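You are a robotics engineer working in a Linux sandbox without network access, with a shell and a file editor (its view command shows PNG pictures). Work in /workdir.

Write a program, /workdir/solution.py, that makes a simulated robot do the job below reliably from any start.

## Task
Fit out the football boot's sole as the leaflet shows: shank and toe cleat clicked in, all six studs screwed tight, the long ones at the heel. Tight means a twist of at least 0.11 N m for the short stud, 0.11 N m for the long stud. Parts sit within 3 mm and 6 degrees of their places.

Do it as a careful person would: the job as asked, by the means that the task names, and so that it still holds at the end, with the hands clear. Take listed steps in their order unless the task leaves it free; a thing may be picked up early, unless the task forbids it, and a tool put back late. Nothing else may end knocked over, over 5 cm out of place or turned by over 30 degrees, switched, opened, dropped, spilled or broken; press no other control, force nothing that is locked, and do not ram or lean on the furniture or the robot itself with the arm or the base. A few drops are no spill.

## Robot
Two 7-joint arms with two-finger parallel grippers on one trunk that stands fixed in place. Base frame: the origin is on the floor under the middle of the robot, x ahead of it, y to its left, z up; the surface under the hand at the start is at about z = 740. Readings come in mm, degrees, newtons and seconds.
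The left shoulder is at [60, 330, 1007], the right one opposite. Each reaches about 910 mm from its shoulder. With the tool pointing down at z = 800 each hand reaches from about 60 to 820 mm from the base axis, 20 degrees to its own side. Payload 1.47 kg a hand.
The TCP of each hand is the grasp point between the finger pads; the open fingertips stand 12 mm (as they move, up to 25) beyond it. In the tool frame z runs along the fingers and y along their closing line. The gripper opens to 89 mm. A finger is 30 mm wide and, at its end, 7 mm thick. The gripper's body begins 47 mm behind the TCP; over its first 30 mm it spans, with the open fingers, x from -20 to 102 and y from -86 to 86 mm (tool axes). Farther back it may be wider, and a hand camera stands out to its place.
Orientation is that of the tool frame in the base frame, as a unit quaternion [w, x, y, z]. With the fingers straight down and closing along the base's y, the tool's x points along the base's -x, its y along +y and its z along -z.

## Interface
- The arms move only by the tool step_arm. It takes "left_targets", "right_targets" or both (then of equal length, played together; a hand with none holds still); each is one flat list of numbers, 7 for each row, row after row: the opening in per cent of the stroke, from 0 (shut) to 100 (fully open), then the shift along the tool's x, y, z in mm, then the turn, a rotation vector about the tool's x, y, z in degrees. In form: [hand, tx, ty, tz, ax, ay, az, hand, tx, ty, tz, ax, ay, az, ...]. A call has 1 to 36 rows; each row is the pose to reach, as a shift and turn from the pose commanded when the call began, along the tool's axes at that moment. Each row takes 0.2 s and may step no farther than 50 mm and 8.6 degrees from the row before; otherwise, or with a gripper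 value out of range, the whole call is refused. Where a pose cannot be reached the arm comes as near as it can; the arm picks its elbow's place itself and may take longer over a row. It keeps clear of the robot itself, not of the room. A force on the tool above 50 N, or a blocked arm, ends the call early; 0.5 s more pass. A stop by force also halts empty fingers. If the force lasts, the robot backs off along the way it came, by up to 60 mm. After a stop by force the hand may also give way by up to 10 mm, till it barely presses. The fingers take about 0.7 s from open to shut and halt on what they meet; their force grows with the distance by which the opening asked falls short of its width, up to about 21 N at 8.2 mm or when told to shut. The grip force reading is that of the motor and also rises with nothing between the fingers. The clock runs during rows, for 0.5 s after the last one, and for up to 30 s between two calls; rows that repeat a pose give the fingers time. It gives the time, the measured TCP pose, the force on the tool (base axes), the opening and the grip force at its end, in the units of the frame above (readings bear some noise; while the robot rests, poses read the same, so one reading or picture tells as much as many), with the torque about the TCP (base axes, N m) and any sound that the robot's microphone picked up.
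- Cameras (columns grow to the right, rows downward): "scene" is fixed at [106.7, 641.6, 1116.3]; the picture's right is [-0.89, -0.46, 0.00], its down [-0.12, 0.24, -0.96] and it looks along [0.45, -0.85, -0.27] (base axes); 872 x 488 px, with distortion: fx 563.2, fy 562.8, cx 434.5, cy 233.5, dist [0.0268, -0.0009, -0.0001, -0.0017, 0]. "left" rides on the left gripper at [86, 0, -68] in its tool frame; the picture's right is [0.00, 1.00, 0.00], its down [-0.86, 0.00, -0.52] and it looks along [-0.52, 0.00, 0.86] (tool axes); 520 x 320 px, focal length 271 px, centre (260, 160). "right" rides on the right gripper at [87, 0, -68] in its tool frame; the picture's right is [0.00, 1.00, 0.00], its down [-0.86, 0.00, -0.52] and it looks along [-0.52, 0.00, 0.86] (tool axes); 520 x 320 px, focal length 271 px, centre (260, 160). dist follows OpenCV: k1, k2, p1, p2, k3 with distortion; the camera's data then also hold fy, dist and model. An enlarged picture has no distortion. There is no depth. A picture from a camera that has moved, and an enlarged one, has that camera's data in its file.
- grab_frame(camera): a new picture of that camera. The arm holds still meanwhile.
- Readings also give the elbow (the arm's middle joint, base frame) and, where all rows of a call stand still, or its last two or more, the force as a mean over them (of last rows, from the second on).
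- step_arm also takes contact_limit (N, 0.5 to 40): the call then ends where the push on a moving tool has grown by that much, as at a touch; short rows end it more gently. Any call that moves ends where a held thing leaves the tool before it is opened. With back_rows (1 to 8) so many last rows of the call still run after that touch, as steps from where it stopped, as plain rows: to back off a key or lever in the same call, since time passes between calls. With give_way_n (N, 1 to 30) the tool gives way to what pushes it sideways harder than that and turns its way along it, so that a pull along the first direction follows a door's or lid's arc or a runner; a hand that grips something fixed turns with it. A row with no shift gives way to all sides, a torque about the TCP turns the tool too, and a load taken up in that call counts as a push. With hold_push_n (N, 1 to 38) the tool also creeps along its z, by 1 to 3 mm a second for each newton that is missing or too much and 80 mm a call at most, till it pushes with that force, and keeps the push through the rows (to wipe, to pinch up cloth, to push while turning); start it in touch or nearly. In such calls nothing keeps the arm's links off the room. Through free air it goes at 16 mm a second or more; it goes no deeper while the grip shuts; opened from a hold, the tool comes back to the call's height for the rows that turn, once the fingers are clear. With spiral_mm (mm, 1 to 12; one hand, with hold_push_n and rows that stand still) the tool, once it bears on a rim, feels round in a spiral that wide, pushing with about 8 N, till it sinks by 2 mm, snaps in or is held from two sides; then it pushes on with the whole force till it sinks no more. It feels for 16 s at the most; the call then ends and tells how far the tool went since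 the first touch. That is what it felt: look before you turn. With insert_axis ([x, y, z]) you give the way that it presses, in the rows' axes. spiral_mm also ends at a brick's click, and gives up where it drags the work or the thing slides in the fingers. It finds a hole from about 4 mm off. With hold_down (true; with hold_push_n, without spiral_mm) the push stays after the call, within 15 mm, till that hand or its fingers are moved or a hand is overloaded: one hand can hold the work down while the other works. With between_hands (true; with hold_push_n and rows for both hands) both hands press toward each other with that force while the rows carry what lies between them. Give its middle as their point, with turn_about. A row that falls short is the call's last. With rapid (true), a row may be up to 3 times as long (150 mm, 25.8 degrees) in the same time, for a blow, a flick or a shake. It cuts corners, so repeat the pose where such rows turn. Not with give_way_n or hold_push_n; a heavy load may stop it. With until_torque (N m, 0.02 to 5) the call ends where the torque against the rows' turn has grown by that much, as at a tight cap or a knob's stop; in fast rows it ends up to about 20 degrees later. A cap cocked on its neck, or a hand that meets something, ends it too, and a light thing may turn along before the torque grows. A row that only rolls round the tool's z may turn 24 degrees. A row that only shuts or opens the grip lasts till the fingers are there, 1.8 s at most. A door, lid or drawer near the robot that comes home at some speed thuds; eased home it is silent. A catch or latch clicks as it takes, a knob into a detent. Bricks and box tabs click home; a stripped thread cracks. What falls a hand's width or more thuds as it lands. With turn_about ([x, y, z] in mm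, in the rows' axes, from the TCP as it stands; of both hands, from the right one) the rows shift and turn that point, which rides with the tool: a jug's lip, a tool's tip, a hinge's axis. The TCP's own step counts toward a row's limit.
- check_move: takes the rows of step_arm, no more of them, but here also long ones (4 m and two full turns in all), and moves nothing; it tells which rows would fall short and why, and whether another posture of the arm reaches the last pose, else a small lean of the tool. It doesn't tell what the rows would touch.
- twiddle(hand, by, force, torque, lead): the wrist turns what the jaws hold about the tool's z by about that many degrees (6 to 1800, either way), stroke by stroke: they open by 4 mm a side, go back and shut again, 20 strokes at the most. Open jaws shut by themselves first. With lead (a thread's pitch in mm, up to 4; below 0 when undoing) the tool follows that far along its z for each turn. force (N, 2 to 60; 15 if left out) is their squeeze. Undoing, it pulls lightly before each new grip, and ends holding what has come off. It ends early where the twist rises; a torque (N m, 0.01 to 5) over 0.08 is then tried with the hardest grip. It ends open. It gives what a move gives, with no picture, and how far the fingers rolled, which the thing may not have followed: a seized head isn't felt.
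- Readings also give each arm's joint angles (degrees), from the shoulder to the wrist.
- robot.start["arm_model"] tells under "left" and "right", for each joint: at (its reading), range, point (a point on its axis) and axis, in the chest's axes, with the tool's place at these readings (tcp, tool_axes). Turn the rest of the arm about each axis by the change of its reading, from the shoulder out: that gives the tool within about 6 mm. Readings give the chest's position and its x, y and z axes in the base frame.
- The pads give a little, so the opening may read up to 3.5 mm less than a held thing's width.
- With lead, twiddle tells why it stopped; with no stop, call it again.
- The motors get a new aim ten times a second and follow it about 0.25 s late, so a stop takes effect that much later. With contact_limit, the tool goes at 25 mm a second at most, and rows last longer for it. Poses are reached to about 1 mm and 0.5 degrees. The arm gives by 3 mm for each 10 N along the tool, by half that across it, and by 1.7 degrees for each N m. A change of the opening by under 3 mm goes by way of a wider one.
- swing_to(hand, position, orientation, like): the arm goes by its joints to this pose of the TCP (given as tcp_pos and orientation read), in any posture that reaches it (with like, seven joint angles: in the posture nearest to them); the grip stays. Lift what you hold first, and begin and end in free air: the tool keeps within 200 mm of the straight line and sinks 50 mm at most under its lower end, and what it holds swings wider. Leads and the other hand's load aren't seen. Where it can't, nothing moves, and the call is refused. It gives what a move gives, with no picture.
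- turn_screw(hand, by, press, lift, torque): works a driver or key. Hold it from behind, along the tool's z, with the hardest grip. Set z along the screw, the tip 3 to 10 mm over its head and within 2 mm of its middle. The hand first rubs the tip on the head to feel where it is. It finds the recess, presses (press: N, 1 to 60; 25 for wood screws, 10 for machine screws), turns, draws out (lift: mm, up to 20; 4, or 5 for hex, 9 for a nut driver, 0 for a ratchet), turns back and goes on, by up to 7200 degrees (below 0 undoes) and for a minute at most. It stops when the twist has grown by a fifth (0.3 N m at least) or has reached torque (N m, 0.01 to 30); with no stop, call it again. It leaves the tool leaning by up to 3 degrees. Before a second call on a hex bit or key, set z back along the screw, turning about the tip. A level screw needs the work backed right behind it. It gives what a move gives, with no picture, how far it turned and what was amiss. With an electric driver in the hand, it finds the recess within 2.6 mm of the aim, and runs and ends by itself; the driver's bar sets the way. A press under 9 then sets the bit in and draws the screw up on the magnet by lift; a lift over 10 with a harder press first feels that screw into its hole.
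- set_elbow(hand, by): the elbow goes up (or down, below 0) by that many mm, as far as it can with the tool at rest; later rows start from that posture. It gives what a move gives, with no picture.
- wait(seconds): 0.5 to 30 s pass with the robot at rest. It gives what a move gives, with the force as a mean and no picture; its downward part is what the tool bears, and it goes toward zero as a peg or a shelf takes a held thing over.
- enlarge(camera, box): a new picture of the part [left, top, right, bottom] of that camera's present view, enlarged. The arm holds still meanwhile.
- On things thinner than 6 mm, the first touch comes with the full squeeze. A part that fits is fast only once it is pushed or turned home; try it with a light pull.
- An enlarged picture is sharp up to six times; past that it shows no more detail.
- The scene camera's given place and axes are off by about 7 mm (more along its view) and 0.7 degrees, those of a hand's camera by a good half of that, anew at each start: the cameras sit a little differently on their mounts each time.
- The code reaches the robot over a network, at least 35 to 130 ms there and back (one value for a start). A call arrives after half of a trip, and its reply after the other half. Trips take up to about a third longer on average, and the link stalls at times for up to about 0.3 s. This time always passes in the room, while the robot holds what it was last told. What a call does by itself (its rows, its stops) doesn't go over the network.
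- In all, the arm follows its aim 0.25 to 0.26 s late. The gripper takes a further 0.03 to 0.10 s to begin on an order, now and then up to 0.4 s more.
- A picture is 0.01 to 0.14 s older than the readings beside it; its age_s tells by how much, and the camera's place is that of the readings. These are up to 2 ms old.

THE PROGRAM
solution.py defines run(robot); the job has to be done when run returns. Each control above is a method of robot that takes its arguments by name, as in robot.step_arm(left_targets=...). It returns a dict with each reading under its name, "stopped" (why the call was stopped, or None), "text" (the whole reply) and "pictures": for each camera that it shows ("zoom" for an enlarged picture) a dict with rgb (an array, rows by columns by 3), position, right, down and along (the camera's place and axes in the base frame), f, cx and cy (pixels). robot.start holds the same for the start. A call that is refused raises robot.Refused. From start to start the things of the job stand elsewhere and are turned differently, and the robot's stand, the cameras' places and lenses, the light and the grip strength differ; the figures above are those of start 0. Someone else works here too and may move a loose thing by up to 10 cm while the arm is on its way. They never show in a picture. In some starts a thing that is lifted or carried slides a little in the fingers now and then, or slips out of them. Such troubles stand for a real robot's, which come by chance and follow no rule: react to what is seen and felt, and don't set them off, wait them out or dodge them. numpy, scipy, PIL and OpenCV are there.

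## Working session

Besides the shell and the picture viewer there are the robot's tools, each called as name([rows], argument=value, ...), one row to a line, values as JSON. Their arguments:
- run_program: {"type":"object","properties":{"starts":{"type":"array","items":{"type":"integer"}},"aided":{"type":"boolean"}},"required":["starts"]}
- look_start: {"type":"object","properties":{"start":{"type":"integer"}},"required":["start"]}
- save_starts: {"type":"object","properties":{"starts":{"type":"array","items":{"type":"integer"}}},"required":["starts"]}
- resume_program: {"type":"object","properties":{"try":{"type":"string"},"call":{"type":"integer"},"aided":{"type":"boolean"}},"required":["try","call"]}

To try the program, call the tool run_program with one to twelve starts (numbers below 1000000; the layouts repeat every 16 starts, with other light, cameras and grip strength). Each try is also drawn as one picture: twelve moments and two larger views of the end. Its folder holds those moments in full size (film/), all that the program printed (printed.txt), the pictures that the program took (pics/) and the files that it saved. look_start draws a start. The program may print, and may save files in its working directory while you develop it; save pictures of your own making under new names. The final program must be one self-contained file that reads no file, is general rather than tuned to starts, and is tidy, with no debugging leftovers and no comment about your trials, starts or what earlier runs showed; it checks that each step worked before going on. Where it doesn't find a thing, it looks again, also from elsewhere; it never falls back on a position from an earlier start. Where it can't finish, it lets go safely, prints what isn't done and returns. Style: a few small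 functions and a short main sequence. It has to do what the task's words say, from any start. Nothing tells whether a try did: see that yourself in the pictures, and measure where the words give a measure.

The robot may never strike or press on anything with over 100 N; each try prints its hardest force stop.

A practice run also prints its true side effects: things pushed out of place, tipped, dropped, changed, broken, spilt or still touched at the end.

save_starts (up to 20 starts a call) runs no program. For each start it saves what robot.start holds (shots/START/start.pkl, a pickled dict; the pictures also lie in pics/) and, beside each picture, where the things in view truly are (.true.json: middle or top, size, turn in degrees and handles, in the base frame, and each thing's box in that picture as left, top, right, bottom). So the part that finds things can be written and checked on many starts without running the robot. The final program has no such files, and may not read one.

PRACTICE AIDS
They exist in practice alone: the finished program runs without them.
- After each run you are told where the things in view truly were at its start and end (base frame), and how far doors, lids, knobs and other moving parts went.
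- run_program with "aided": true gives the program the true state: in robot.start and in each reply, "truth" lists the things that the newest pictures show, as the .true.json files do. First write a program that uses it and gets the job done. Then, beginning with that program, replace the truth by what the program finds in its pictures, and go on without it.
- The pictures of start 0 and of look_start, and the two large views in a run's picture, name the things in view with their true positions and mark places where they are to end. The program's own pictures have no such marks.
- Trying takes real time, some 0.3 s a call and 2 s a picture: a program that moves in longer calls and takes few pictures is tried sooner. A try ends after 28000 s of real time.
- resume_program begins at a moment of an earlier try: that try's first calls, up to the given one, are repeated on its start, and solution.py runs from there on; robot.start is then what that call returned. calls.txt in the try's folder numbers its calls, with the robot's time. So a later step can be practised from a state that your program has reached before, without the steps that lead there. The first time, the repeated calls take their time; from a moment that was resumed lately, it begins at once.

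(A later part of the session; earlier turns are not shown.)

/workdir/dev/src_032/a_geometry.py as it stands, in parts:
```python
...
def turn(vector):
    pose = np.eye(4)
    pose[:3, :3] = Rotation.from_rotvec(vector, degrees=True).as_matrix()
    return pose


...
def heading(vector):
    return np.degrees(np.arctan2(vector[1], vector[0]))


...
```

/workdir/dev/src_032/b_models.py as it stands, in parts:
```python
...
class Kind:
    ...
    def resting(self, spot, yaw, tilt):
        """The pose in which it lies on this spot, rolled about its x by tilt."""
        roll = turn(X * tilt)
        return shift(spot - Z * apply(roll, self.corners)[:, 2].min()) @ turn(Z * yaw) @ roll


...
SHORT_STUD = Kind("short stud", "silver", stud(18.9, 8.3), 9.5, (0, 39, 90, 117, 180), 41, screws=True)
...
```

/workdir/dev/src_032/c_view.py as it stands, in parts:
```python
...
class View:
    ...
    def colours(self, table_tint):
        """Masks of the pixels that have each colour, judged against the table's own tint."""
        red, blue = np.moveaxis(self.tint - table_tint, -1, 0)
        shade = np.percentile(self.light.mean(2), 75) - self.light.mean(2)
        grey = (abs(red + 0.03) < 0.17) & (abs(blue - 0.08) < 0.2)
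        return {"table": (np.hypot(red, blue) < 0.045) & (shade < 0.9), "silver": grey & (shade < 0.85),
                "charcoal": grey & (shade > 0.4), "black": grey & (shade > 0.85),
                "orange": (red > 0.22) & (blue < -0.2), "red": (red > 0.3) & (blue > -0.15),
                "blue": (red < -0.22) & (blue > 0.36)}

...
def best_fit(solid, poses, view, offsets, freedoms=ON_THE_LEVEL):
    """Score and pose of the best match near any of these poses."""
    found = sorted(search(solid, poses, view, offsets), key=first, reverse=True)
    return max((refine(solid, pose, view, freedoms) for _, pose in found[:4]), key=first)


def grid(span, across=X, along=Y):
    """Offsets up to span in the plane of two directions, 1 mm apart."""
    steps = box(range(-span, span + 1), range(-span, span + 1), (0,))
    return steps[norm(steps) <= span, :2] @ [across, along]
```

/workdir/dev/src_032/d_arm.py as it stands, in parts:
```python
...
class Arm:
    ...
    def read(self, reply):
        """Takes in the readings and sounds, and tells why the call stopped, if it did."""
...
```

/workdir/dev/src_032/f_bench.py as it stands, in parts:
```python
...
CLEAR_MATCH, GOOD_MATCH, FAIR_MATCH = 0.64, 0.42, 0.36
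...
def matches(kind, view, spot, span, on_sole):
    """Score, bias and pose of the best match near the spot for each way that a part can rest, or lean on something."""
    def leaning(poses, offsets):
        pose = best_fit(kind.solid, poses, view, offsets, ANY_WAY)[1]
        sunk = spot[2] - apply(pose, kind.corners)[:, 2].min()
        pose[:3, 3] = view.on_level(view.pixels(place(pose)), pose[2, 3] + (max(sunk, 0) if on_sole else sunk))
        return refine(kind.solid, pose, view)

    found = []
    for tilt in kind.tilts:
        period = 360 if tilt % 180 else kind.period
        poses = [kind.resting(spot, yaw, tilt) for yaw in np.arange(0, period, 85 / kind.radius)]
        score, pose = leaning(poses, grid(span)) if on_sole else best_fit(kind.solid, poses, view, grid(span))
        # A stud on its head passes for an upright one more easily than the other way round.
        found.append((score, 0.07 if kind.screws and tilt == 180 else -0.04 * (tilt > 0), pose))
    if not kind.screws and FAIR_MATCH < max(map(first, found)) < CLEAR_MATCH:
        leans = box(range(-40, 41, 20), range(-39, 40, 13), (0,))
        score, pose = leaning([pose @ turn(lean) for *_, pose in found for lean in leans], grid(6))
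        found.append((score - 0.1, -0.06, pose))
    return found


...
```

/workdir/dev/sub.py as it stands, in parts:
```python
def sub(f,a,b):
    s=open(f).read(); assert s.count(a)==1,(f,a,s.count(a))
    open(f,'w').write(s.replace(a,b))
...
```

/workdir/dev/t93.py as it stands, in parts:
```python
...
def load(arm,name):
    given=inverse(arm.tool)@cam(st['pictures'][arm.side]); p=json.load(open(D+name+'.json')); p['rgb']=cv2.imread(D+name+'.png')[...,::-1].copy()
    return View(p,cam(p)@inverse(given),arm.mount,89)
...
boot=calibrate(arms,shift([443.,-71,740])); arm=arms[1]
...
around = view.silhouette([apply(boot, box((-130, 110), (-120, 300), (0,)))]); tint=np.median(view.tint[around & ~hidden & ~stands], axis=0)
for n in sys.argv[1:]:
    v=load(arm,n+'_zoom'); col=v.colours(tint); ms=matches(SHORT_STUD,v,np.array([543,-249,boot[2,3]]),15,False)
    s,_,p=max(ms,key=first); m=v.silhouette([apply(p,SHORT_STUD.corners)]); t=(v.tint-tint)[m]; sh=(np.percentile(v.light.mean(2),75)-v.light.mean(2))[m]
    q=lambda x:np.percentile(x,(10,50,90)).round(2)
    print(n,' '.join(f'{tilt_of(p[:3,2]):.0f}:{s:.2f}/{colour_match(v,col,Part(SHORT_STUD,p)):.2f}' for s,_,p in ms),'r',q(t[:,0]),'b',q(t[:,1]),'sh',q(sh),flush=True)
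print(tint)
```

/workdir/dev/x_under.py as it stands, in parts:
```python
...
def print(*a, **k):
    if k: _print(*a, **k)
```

```bash
cd /workdir/dev; python3 - <<'P'
s=open('t93.py').read(); s=s[:s.index('for n in sys.argv')]
s+='''
for n in sys.argv[1:]:
    v=load(arm,n+'_zoom'); k=SHORT_STUD; spot=np.array([543,-249,boot[2,3]]); out=[]
    for spin in (0,30):
      for t in (125,132,139,146,153,160,168):
        sc,p=best_fit(k.solid,[k.resting(spot,y,t)@turn(Z*spin) for y in np.arange(0,360,85/k.radius)],v,grid(12)); out.append(f'{t}:{sc:.2f}@{heading(p[:3,0]):.0f}')
      out.append('|')
    print(n,' '.join(out),flush=True)
'''
open('t94.py','w').write(s)
P
export OMP_NUM_THREADS=1 OPENBLAS_NUM_THREADS=1; (timeout 40 python3 t94.py 407 410 413 421 573 & timeout 40 python3 t94.py 589 628 649 652 673; wait)
```

```text
407 125:0.26@-122 132:0.25@-163 139:0.26@-161 146:0.29@-113 153:0.31@-110 160:0.28@-103 168:0.29@-110 | 125:0.47@-168 132:0.48@-170 139:0.42@-169 146:0.32@-169 153:0.32@-168 160:0.36@-113 168:0.34@-106 |
589 125:0.30@-126 132:0.32@-122 139:0.37@-119 146:0.36@-119 153:0.43@-117 160:0.38@-118 168:0.32@-111 | 125:0.54@-169 132:0.53@-170 139:0.45@-170 146:0.38@-170 153:0.37@-119 160:0.39@-112 168:0.34@-166 |
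410 125:0.26@-178 132:0.22@-123 139:0.22@166 146:0.26@-177 153:0.31@178 160:0.37@-179 168:0.33@173 | 125:0.44@-167 132:0.47@-171 139:0.39@-175 146:0.38@-178 153:0.30@179 160:0.32@174 168:0.34@116 |
628 125:0.23@-147 132:0.27@-39 139:0.26@-113 146:0.32@-110 153:0.25@-101 160:0.19@-74 168:0.19@-165 | 125:0.42@-168 132:0.43@-169 139:0.30@-167 146:0.28@-102 153:0.26@-101 160:0.19@-85 168:0.19@-141 |
413 125:0.22@-136 132:0.21@-138 139:0.21@22 146:0.24@30 153:0.25@34 160:0.31@33 168:0.28@2 | 125:0.38@-167 132:0.38@-169 139:0.29@-172 146:0.25@-173 153:0.26@40 160:0.25@25 168:0.25@-49 |
649 125:0.30@-112 132:0.31@-125 139:0.37@-112 146:0.41@-121 153:0.36@-115 160:0.31@-136 168:0.28@-139 | 125:0.49@-169 132:0.51@-169 139:0.43@-173 146:0.41@-175 153:0.38@-171 160:0.32@-160 168:0.29@-150 |
421 125:0.26@-124 132:0.27@-117 139:0.34@-113 146:0.37@-112 153:0.31@-109 160:0.24@-137 168:0.25@-51 | 125:0.53@-169 132:0.50@-170 139:0.36@-169 146:0.32@-170 153:0.34@-107 160:0.29@-106 168:0.23@-103 |
652 125:0.38@-111 132:0.38@-111 139:0.38@-111 146:0.37@-116 153:0.35@-115 160:0.28@-114 168:0.27@110 | 125:0.44@-170 132:0.49@-169 139:0.42@-172 146:0.34@-152 153:0.34@-165 160:0.29@-163 168:0.23@67 |
573 125:0.32@-148 132:0.30@-148 139:0.27@-48 146:0.25@-114 153:0.21@-113 160:0.19@-24 168:0.18@45 | 125:0.46@-168 132:0.43@-168 139:0.28@-166 146:0.23@-165 153:0.22@24 160:0.20@-18 168:0.19@-21 |
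673 125:0.28@-121 132:0.31@-111 139:0.36@-118 146:0.41@-112 153:0.38@-109 160:0.32@-118 168:0.24@-105 | 125:0.51@-169 132:0.50@-169 139:0.36@-168 146:0.32@-121 153:0.34@-120 160:0.29@-139 168:0.27@-166 |
```

```bash
cd /workdir/dev; python3 - <<'P'
from sub import *
f='src/f_bench.py'
sub(f,'''    if not kind.screws and FAIR_MATCH < max(map(first, found)) < CLEAR_MATCH:
''','''    if kind.screws and max(map(first, found)) < GOOD_MATCH + 0.08:
        # Resting on its cone, a stud can also balance half a face farther round; it is taken in the same way.
        poses = [kind.resting(spot, yaw, kind.tilts[3] + 10) @ turn(Z * 30) for yaw in range(0, 360, 8)]
        score, pose = best_fit(kind.solid, poses, view, grid(span))
        found.append((score, -0.06, pose @ turn(Z * -30)))
    if not kind.screws and FAIR_MATCH < max(map(first, found)) < CLEAR_MATCH:
''')
sub('src/c_view.py','(abs(red + 0.03) < 0.17) & (abs(blue - 0.08) < 0.2)','(abs(red + 0.04) < 0.18) & (abs(blue - 0.1) < 0.22)')
P
./build.sh; awk 'length>120' src/*.py; cp -r src src_037; cp ../solution.py solution_037.py
export OMP_NUM_THREADS=1 OPENBLAS_NUM_THREADS=1; (timeout 45 python3 t93.py 407 410 413 421 573 & timeout 45 python3 t93.py 589 628 649 652 673; wait) | cut -c1-86
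```

```text
1464 lines
407 0:0.26/0.99 39:0.31/1.00 90:0.21/1.00 117:0.24/0.99 180:0.24/0.99 127:0.49/1.00 r 
589 0:0.33/0.95 39:0.37/0.97 90:0.24/0.95 117:0.27/0.99 180:0.25/0.95 127:0.56/1.00 r 
410 0:0.34/0.98 39:0.34/0.99 90:0.18/0.98 117:0.24/0.98 180:0.29/0.98 127:0.46/1.00 r 
628 0:0.19/0.96 39:0.26/0.96 90:0.20/0.97 117:0.23/1.00 180:0.20/1.00 127:0.44/0.98 r 
413 0:0.19/1.00 39:0.32/1.00 90:0.23/1.00 117:0.19/1.00 180:0.24/1.00 127:0.41/1.00 r 
649 0:0.30/0.90 39:0.45/0.97 90:0.24/0.98 117:0.25/1.00 180:0.21/0.90 127:0.50/1.00 r 
421 0:0.22/0.94 39:0.36/0.98 90:0.22/0.98 117:0.23/0.97 180:0.23/0.94 127:0.53/0.99 r 
652 0:0.25/0.89 39:0.40/0.97 90:0.25/0.98 117:0.31/0.99 180:0.23/0.96 127:0.47/0.98 r 
573 0:0.21/0.91 39:0.23/0.93 90:0.19/0.96 117:0.27/0.92 180:0.15/0.90 127:0.46/0.96 r 
[ 0.09134817 -0.1950593 ]
673 0:0.29/0.92 39:0.40/0.95 90:0.24/0.93 117:0.25/0.97 180:0.18/0.92 127:0.51/0.99 r 
[ 0.09134817 -0.1950593 ]
```

run_program(starts=[264,265,266,267,268,269,270,271,272,273])

```text
start 264: the program ran to its end; ended at 1720 s after 535 calls; force stops 0; side effects: none; picture: runs/038_start264/film.png
truly, at the start (base frame, mm): forefoot rail middle [557.0, 97.0, 744.0], turned 155.0 degrees; forefoot rail middle [343.0, 40.0, 744.0], turned -129.0 degrees; heel bridge middle [431.0, 303.0, 744.0], turned -70.0 degrees; arch shank middle [552.0, 396.0, 746.0], turned 6.0 degrees; toe cleat middle [536.0, 308.0, 747.0], turned 7.0 degrees; short stud middle [361.0, -115.0, 750.0], turned -141.0 degrees; short stud middle [253.0, -187.0, 750.0], turned 50.0 degrees; short stud middle [537.0, 43.0, 750.0], turned -12.0 degrees; short stud middle [582.0, -111.0, 750.0], turned -74.0 degrees; long stud middle [255.0, -118.0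, 752.0], turned -48.0 degrees; long stud middle [597.0, -221.0, 752.0], turned -162.0 degrees; leaflet middle [730.0, 21.0, 873.0], turned -90.0 degrees
truly, at the end (base frame, mm): forefoot rail middle [468.0, 29.0, 877.0], turned 90.0 degrees; forefoot rail middle [418.0, 29.0, 877.0], turned -90.0 degrees; heel bridge middle [445.0, 136.0, 877.0], turned 0.0 degrees; arch shank middle [445.0, 92.0, 879.0], turned -90.0 degrees; toe cleat middle [441.0, -27.0, 880.0], turned 90.0 degrees; short stud middle [467.0, 53.0, 885.0], turned 164.0 degrees; short stud middle [467.0, 5.0, 885.0], turned -80.0 degrees; short stud middle [418.0, 53.0, 885.0], turned 164.0 degrees; short stud middle [418.0, 5.0, 885.0], turned 166.0 degrees; long stud middle [424.0, 136.0, 887.0], turned -133.0 degrees; long stud middle [465.0, 136.0, 887.0], turned -166.0 degrees; red scrap tray middle [475.0, 740.0, 760.0], turned -90.0 degrees; new roughing drum middle [315.0, 780.0, 758.0], turned -90.0 degrees
Trying again: the shank did not come up.

start 265: the program ran to its end; ended at 1660 s after 522 calls; force stops 0; side effects: none; picture: runs/038_start265/film.png
truly, at the start (base frame, mm): forefoot rail middle [626.0, 258.0, 744.0], turned 81.0 degrees; forefoot rail middle [468.0, 304.0, 744.0], turned -137.0 degrees; heel bridge middle [542.0, 155.0, 744.0], turned -87.0 degrees; arch shank middle [448.0, 214.0, 746.0], turned -109.0 degrees; toe cleat middle [706.0, 10.0, 747.0], turned 166.0 degrees; short stud middle [422.0, -163.0, 750.0], turned 45.0 degrees; short stud middle [410.0, -351.0, 750.0], turned 136.0 degrees; short stud middle [526.0, -177.0, 750.0], turned 32.0 degrees; short stud middle [539.0, -275.0, 760.0], turned -39.0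 degrees; long stud middle [358.0, -281.0, 752.0], turned -81.0 degrees; long stud middle [539.0, -321.0, 762.0], turned -5.0 degrees
truly, at the end (base frame, mm): forefoot rail middle [568.0, -71.0, 877.0], turned -90.0 degrees; forefoot rail middle [519.0, -71.0, 877.0], turned 90.0 degrees; heel bridge middle [545.0, 36.0, 877.0], turned 180.0 degrees; arch shank middle [545.0, -8.0, 879.0], turned 90.0 degrees; toe cleat middle [541.0, -127.0, 880.0], turned 90.0 degrees; short stud middle [519.0, -95.0, 885.0], turned -17.0 degrees; short stud middle [568.0, -95.0, 885.0], turned 45.0 degrees; short stud middle [568.0, -47.0, 885.0], turned -45.0 degrees; short stud middle [519.0, -47.0, 885.0], turned -135.0 degrees; long stud middle [524.0, 36.0, 887.0], turned -166.0 degrees; long stud middle [565.0, 36.0, 887.0], turned -75.0 degrees
Trying again: the toe cleat is not clicked in.

start 266: the program ran to its end; ended at 1740 s after 543 calls; force stops 0; side effects: none; picture: runs/038_start266/film.png
truly, at the start (base frame, mm): forefoot rail middle [562.0, 124.0, 744.0], turned 9.0 degrees; forefoot rail middle [367.0, 381.0, 744.0], turned -150.0 degrees; heel bridge middle [340.0, 221.0, 744.0], turned -90.0 degrees; arch shank middle [683.0, 339.0, 746.0], turned 171.0 degrees; toe cleat middle [551.0, 307.0, 747.0], turned -103.0 degrees; short stud middle [292.0, 32.0, 750.0], turned -95.0 degrees; short stud middle [418.0, -266.0, 750.0], turned 109.0 degrees; short stud middle [557.0, -110.0, 750.0], turned 140.0 degrees; short stud middle [554.0, -44.0, 750.0], turned 96.0 degrees; long stud middle [256.0, -154.0, 752.0], turned 99.0 degrees; long stud middle [628.0, -108.0, 752.0], turned 9.0 degrees
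truly, at the end (base frame, mm): forefoot rail middle [468.0, 29.0, 877.0], turned -90.0 degrees; forefoot rail middle [419.0, 29.0, 877.0], turned 90.0 degrees; heel bridge middle [446.0, 136.0, 877.0], turned 0.0 degrees; arch shank middle [445.0, 92.0, 879.0], turned 90.0 degrees; toe cleat middle [441.0, -27.0, 880.0], turned -90.0 degrees; short stud middle [418.0, 53.0, 885.0], turned 165.0 degrees; short stud middle [467.0, 53.0, 885.0], turned -75.0 degrees; short stud middle [419.0, 5.0, 885.0], turned 45.0 degrees; short stud middle [468.0, 5.0, 885.0], turned -13.0 degrees; long stud middle [466.0, 136.0, 887.0], turned -13.0 degrees; long stud middle [424.0, 136.0, 887.0], turned -104.0 degrees; red scrap tray middle [475.0, 740.0, 760.0], turned -90.0 degrees; new roughing drum middle [315.0, 780.0, 758.0], turned -90.0 degrees
Trying again: the shank is not where it was expected.

start 267: the program ran to its end; ended at 1731 s after 534 calls; force stops 0; side effects: none; picture: runs/038_start267/film.png
truly, at the start (base frame, mm): forefoot rail middle [472.0, 196.0, 744.0], turned -39.0 degrees; forefoot rail middle [716.0, 9.0, 744.0], turned 178.0 degrees; heel bridge middle [549.0, 265.0, 744.0], turned -85.0 degrees; arch shank middle [661.0, 194.0, 746.0], turned 109.0 degrees; toe cleat middle [696.0, 131.0, 747.0], turned -146.0 degrees; short stud middle [449.0, -60.0, 750.0], turned -39.0 degrees; short stud middle [541.0, -271.0, 760.0], turned -73.0 degrees; short stud middle [657.0, -128.0, 750.0], turned -92.0 degrees; short stud middle [703.0, -123.0, 750.0], turned 53.0 degrees; long stud middle [541.0, -225.0, 762.0], turned -22.0 degrees; long stud middle [706.0, -270.0, 752.0], turned 55.0 degrees
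truly, at the end (base frame, mm): forefoot rail middle [617.0, -21.0, 877.0], turned -90.0 degrees; forefoot rail middle [569.0, -21.0, 877.0], turned 90.0 degrees; heel bridge middle [595.0, 86.0, 877.0], turned -1.0 degrees; arch shank middle [595.0, 42.0, 879.0], turned 90.0 degrees; toe cleat middle [591.0, -77.0, 880.0], turned -90.0 degrees; short stud middle [569.0, -45.0, 885.0], turned 166.0 degrees; short stud middle [568.0, 3.0, 885.0], turned -136.0 degrees; short stud middle [617.0, 3.0, 885.0], turned 45.0 degrees; short stud middle [618.0, -45.0, 885.0], turned -73.0 degrees; long stud middle [615.0, 86.0, 887.0], turned 162.0 degrees; long stud middle [574.0, 86.0, 887.0], turned -47.0 degrees; red scrap tray middle [625.0, 690.0, 760.0], turned -90.0 degrees
Trying again: the toe cleat is not clicked in.

start 268: the program ran to its end; ended at 1740 s after 550 calls; force stops 0; side effects: none; picture: runs/038_start268/film.png
truly, at the start (base frame, mm): forefoot rail middle [347.0, 145.0, 744.0], turned -145.0 degrees; forefoot rail middle [585.0, 212.0, 744.0], turned -150.0 degrees; heel bridge middle [413.0, 229.0, 744.0], turned -113.0 degrees; arch shank middle [610.0, 307.0, 746.0], turned -166.0 degrees; toe cleat middle [666.0, 278.0, 747.0], turned 39.0 degrees; short stud middle [353.0, -10.0, 750.0], turned -120.0 degrees; short stud middle [411.0, -252.0, 750.0], turned -105.0 degrees; short stud middle [415.0, -46.0, 750.0], turned -8.0 degrees; short stud middle [489.0, -175.0, 760.0], turned -39.0 degrees; long stud middle [350.0, -170.0, 752.0], turned 76.0 degrees; long stud middle [529.0, -228.0, 749.0], turned -62.0 degrees
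truly, at the end (base frame, mm): forefoot rail middle [469.0, 29.0, 877.0], turned 90.0 degrees; forefoot rail middle [517.0, 29.0, 877.0], turned 90.0 degrees; heel bridge middle [495.0, 136.0, 877.0], turned -180.0 degrees; arch shank middle [495.0, 92.0, 879.0], turned 90.0 degrees; toe cleat middle [491.0, -27.0, 880.0], turned 90.0 degrees; short stud middle [468.0, 5.0, 885.0], turned 105.0 degrees; short stud middle [518.0, 5.0, 885.0], turned -165.0 degrees; short stud middle [518.0, 53.0, 885.0], turned 46.0 degrees; short stud middle [468.0, 53.0, 885.0], turned -136.0 degrees; long stud middle [474.0, 136.0, 887.0], turned -14.0 degrees; long stud middle [516.0, 136.0, 887.0], turned -134.0 degrees; red scrap tray middle [525.0, 740.0, 760.0], turned -90.0 degrees
Trying again: the toe cleat is not clicked in.

start 269: the program ran to its end; ended at 2000 s after 660 calls; force stops 0; side effects: none; picture: runs/038_start269/film.png
truly, at the start (base frame, mm): forefoot rail middle [399.0, -41.0, 744.0], turned -103.0 degrees; forefoot rail middle [333.0, 175.0, 744.0], turned -58.0 degrees; heel bridge middle [420.0, 135.0, 744.0], turned -95.0 degrees; arch shank middle [709.0, 123.0, 746.0], turned 159.0 degrees; toe cleat middle [562.0, 184.0, 747.0], turned -106.0 degrees; short stud middle [354.0, -159.0, 750.0], turned 25.0 degrees; short stud middle [392.0, -286.0, 748.0], turned 175.0 degrees; short stud middle [589.0, -168.0, 750.0], turned 41.0 degrees; short stud middle [547.0, -198.0, 750.0], turned -172.0 degrees; long stud middle [339.0, -306.0, 752.0], turned 101.0 degrees; long stud middle [470.0, -383.0, 749.0], turned -20.0 degrees
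truly, at the end (base frame, mm): forefoot rail middle [469.0, -71.0, 877.0], turned -90.0 degrees; forefoot rail middle [518.0, -71.0, 877.0], turned -90.0 degrees; heel bridge middle [495.0, 36.0, 877.0], turned 1.0 degrees; arch shank middle [495.0, -8.0, 879.0], turned 91.0 degrees; toe cleat middle [491.0, -127.0, 880.0], turned -90.0 degrees; short stud middle [518.0, -47.0, 885.0], turned -107.0 degrees; short stud middle [468.0, -47.0, 885.0], turned 44.0 degrees; short stud middle [469.0, -95.0, 885.0], turned -134.0 degrees; short stud middle [517.0, -95.0, 885.0], turned 166.0 degrees; long stud middle [474.0, 36.0, 887.0], turned 45.0 degrees; long stud middle [516.0, 36.0, 887.0], turned 161.0 degrees; red scrap tray middle [525.0, 640.0, 760.0], turned -90.0 degrees; new roughing drum middle [365.0, 680.0, 758.0], turned -90.0 degrees; spindle guard middle [508.0, 880.0, 847.0], turned -90.0 degrees; brass brush middle [495.0, 880.0, 844.0], turned -90.0 degrees; worn roughing drum middle [495.0, 880.0, 800.0], turned -90.0 degrees
Trying again: the forefoot rail is not where it was expected.
Trying again: the short stud did not come up.

start 270: the program ran to its end; ended at 1791 s after 578 calls; force stops 0; side effects: none; picture: runs/038_start270/film.png
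truly, at the start (base frame, mm): forefoot rail middle [657.0, -140.0, 744.0], turned 97.0 degrees; forefoot rail middle [361.0, 36.0, 744.0], turned 17.0 degrees; heel bridge middle [588.0, 107.0, 744.0], turned -121.0 degrees; arch shank middle [656.0, 45.0, 746.0], turned 75.0 degrees; toe cleat middle [666.0, -18.0, 747.0], turned -111.0 degrees; short stud middle [461.0, -277.0, 750.0], turned -55.0 degrees; short stud middle [512.0, -416.0, 750.0], turned -111.0 degrees; short stud middle [683.0, -219.0, 750.0], turned -96.0 degrees; short stud middle [645.0, -232.0, 750.0], turned -89.0 degrees; long stud middle [344.0, -242.0, 752.0], turned 9.0 degrees; long stud middle [670.0, -399.0, 752.0], turned -40.0 degrees
truly, at the end (base frame, mm): forefoot rail middle [567.0, -121.0, 877.0], turned 89.0 degrees; forefoot rail middle [519.0, -121.0, 877.0], turned 90.0 degrees; heel bridge middle [544.0, -14.0, 877.0], turned 180.0 degrees; arch shank middle [545.0, -58.0, 879.0], turned 90.0 degrees; toe cleat middle [541.0, -177.0, 880.0], turned -90.0 degrees; short stud middle [519.0, -97.0, 885.0], turned -135.0 degrees; short stud middle [568.0, -97.0, 885.0], turned 105.0 degrees; short stud middle [519.0, -145.0, 885.0], turned 165.0 degrees; short stud middle [568.0, -145.0, 885.0], turned 167.0 degrees; long stud middle [566.0, -14.0, 887.0], turned -15.0 degrees; long stud middle [525.0, -14.0, 887.0], turned -133.0 degrees; new roughing drum middle [415.0, 630.0, 758.0], turned -90.0 degrees; red scrap tray middle [575.0, 590.0, 760.0], turned -90.0 degrees; spindle guard middle [558.0, 830.0, 847.0], turned -90.0 degrees; brass brush middle [545.0, 830.0, 844.0], turned -90.0 degrees; worn roughing drum middle [545.0, 830.0, 800.0], turned -90.0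 degrees
Trying again: the left arm was stopped: stopped in row 9 (left hand): the held thing left the tool; the commanded pose is now the measured one.
Trying again: the shank is not clicked in.
Trying again: the toe cleat is not where it was expected.

start 271: the program ran to its end; ended at 1626 s after 657 calls; force stops 0; side effects: fb stud2 on the floor; picture: runs/038_start271/film.png
truly, at the start (base frame, mm): forefoot rail middle [364.0, 242.0, 744.0], turned 170.0 degrees; forefoot rail middle [306.0, 41.0, 744.0], turned -25.0 degrees; heel bridge middle [535.0, 178.0, 744.0], turned -62.0 degrees; arch shank middle [581.0, 322.0, 746.0], turned 115.0 degrees; toe cleat middle [600.0, 3.0, 747.0], turned -20.0 degrees; short stud middle [355.0, -238.0, 750.0], turned -149.0 degrees; short stud middle [309.0, -257.0, 750.0], turned -128.0 degrees; short stud middle [440.0, -182.0, 748.0], turned -7.0 degrees; short stud middle [543.0, -138.0, 750.0], turned 109.0 degrees; long stud middle [243.0, -287.0, 752.0], turned -83.0 degrees; long stud middle [439.0, -321.0, 762.0], turned -5.0 degrees
truly, at the end (base frame, mm): forefoot rail middle [418.0, -71.0, 877.0], turned 89.0 degrees; forefoot rail middle [468.0, -70.0, 877.0], turned -90.0 degrees; heel bridge middle [445.0, 37.0, 877.0], turned 0.0 degrees; arch shank middle [445.0, -8.0, 879.0], turned 90.0 degrees; toe cleat middle [441.0, -127.0, 880.0], turned -90.0 degrees; short stud middle [419.0, -47.0, 885.0], turned 162.0 degrees; short stud middle [468.0, -95.0, 885.0], turned 166.0 degrees; short stud middle [419.0, -95.0, 885.0], turned -14.0 degrees; long stud middle [243.0, -287.0, 752.0], turned -83.0 degrees; long stud middle [439.0, -321.0, 762.0], turned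 -5.0 degrees; red scrap tray middle [475.0, 640.0, 760.0], turned -90.0 degrees; new roughing drum middle [315.0, 680.0, 758.0], turned -90.0 degrees; spindle guard middle [458.0, 880.0, 847.0], turned -90.0 degrees; brass brush middle [445.0, 880.0, 844.0], turned -90.0 degrees; worn roughing drum middle [445.0, 880.0, 800.0], turned -90.0 degrees
Trying again: the forefoot rail did not come up.
Trying again: the left arm was stopped: stopped in row 5 (left hand): the held thing left the tool; the commanded pose is now the measured one.
Stopped, as no short stud was found. Not done: short stud, long stud, long stud.

start 272: the program ran to its end; ended at 1697 s after 536 calls; force stops 0; side effects: none; picture: runs/038_start272/film.png
truly, at the start (base frame, mm): forefoot rail middle [761.0, 55.0, 744.0], turned 154.0 degrees; forefoot rail middle [522.0, 222.0, 744.0], turned 22.0 degrees; heel bridge middle [501.0, 135.0, 744.0], turned -116.0 degrees; arch shank middle [697.0, 108.0, 746.0], turned 98.0 degrees; toe cleat middle [585.0, 101.0, 747.0], turned 21.0 degrees; short stud middle [405.0, -94.0, 750.0], turned 161.0 degrees; short stud middle [427.0, -332.0, 750.0], turned -177.0 degrees; short stud middle [655.0, -237.0, 750.0], turned 120.0 degrees; short stud middle [589.0, -325.0, 760.0], turned -39.0 degrees; long stud middle [505.0, -322.0, 752.0], turned 131.0 degrees; long stud middle [585.0, -418.0, 752.0], turned -113.0 degrees
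truly, at the end (base frame, mm): forefoot rail middle [568.0, -121.0, 877.0], turned 90.0 degrees; forefoot rail middle [617.0, -121.0, 877.0], turned 90.0 degrees; heel bridge middle [595.0, -14.0, 877.0], turned -180.0 degrees; arch shank middle [595.0, -58.0, 879.0], turned 90.0 degrees; toe cleat middle [591.0, -177.0, 880.0], turned -90.0 degrees; short stud middle [569.0, -145.0, 885.0], turned 43.0 degrees; short stud middle [618.0, -145.0, 885.0], turned 105.0 degrees; short stud middle [569.0, -97.0, 885.0], turned 104.0 degrees; short stud middle [618.0, -97.0, 885.0], turned -137.0 degrees; long stud middle [575.0, -14.0, 887.0], turned 45.0 degrees; long stud middle [616.0, -14.0, 887.0], turned 77.0 degrees; new roughing drum middle [465.0, 630.0, 758.0], turned -90.0 degrees; red scrap tray middle [625.0, 590.0, 760.0], turned -90.0 degrees; brass brush middle [595.0, 830.0, 844.0], turned -90.0 degrees; spindle guard middle [608.0, 830.0, 847.0], turned -90.0 degrees; worn roughing drum middle [595.0, 830.0, 800.0], turned -90.0 degrees
Trying again: the shank did not come up.
Trying again: the shank is not clicked in.

start 273: the program ran to its end; ended at 1637 s after 499 calls; force stops 0; side effects: none; picture: runs/038_start273/film.png
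truly, at the start (base frame, mm): forefoot rail middle [326.0, 132.0, 744.0], turned -169.0 degrees; forefoot rail middle [290.0, 255.0, 744.0], turned -179.0 degrees; heel bridge middle [396.0, 296.0, 744.0], turned -124.0 degrees; arch shank middle [587.0, 207.0, 746.0], turned -2.0 degrees; toe cleat middle [565.0, 137.0, 747.0], turned -133.0 degrees; short stud middle [287.0, -102.0, 750.0], turned 133.0 degrees; short stud middle [324.0, -242.0, 750.0], turned -141.0 degrees; short stud middle [538.0, -112.0, 750.0], turned -160.0 degrees; short stud middle [439.0, -175.0, 760.0], turned -39.0 degrees; long stud middle [242.0, -115.0, 752.0], turned 154.0 degrees; long stud middle [565.0, -201.0, 752.0], turned 112.0 degrees
truly, at the end (base frame, mm): forefoot rail middle [468.0, 29.0, 877.0], turned 90.0 degrees; forefoot rail middle [419.0, 29.0, 877.0], turned 90.0 degrees; heel bridge middle [444.0, 136.0, 877.0], turned 180.0 degrees; arch shank middle [445.0, 92.0, 879.0], turned -90.0 degrees; toe cleat middle [441.0, -27.0, 880.0], turned -90.0 degrees; short stud middle [467.0, 5.0, 885.0], turned 50.0 degrees; short stud middle [418.0, 53.0, 885.0], turned 104.0 degrees; short stud middle [418.0, 5.0, 885.0], turned 105.0 degrees; short stud middle [467.0, 53.0, 885.0], turned -133.0 degrees; long stud middle [424.0, 136.0, 887.0], turned 106.0 degrees; long stud middle [465.0, 136.0, 887.0], turned 75.0 degrees; red scrap tray middle [475.0, 740.0, 760.0], turned -90.0 degrees; new roughing drum middle [315.0, 780.0, 758.0], turned -90.0 degrees
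```

View /workdir/runs/038_start270/film.png

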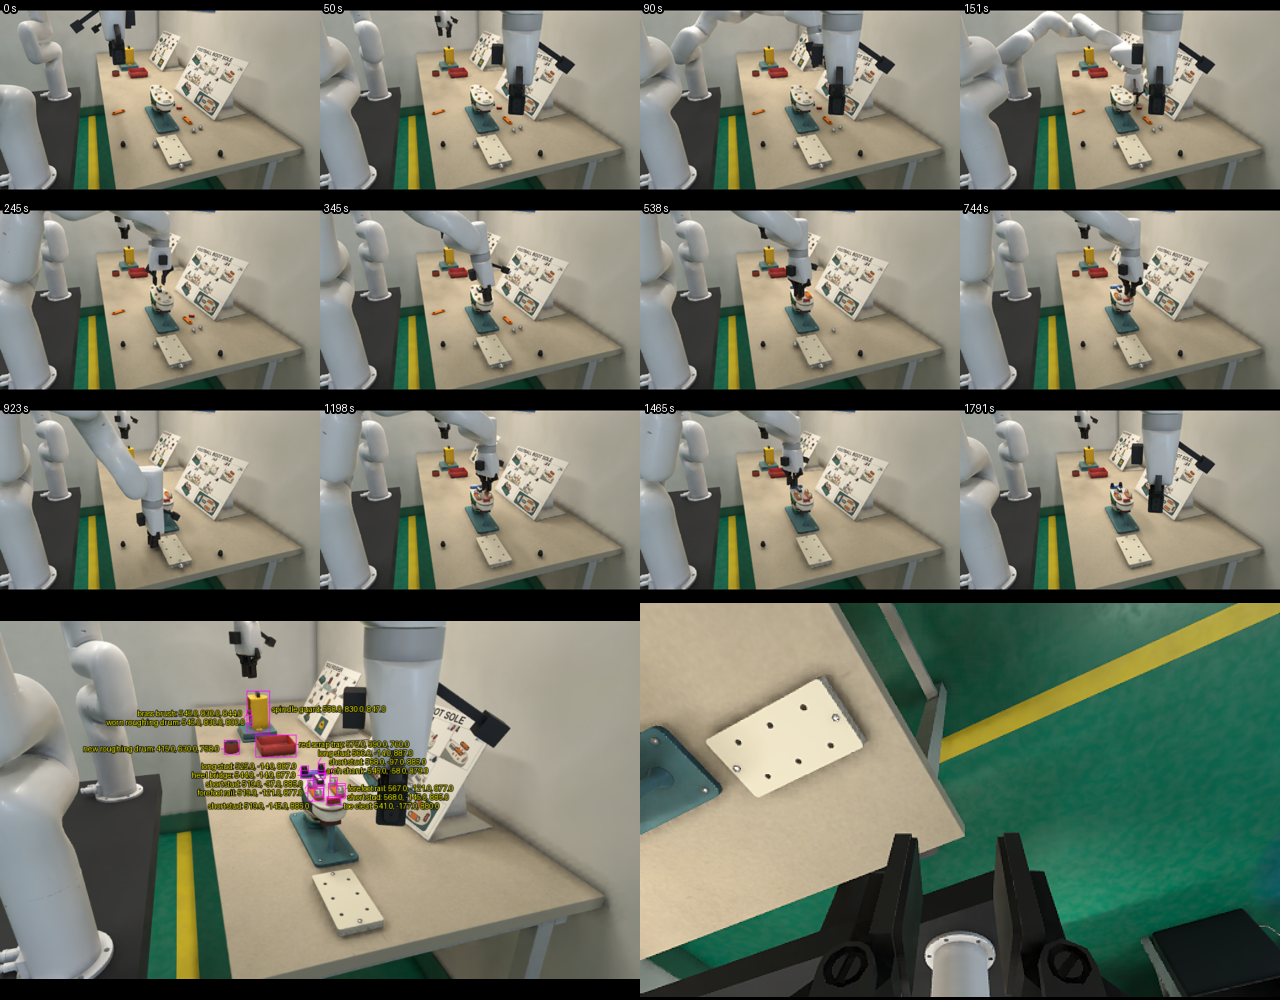

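```bash
cd /workdir; cmp solution.py runs/038_start270/solution.py && echo "same file"; grep -c "truth\|open(\|pickle\|imwrite" solution.py; sed -n 1,22p solution.py; cat runs/038_*/printed.txt | cut -c1-70 | sed 's/in row [0-9]*.*//' | sort | uniq -c
```

```text
same file
0
"""Fit out a football boot's sole: shank, toe cleat, two rails, heel bridge and six studs.

Lengths are in mm and angles in degrees. A pose is a 4 x 4 matrix in the base frame.
"""
import itertools
import re
from contextlib import suppress
from dataclasses import dataclass
from functools import lru_cache
from operator import itemgetter

import cv2
import numpy as np
from scipy.ndimage import map_coordinates
from scipy.optimize import least_squares, minimize
from scipy.spatial import ConvexHull
from scipy.spatial.transform import Rotation

X, Y, Z = np.eye(3)
first = itemgetter(0)


      1 Stopped, as no short stud was found. Not done: short stud, long stud, 
      1 Trying again: the forefoot rail did not come up.
      1 Trying again: the forefoot rail is not where it was expected.
      2 Trying again: the left arm was stopped: stopped 
      2 Trying again: the shank did not come up.
      2 Trying again: the shank is not clicked in.
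      1 Trying again: the shank is not where it was expected.
      1 Trying again: the short stud did not come up.
      3 Trying again: the toe cleat is not clicked in.
      1 Trying again: the toe cleat is not where it was expected.
```

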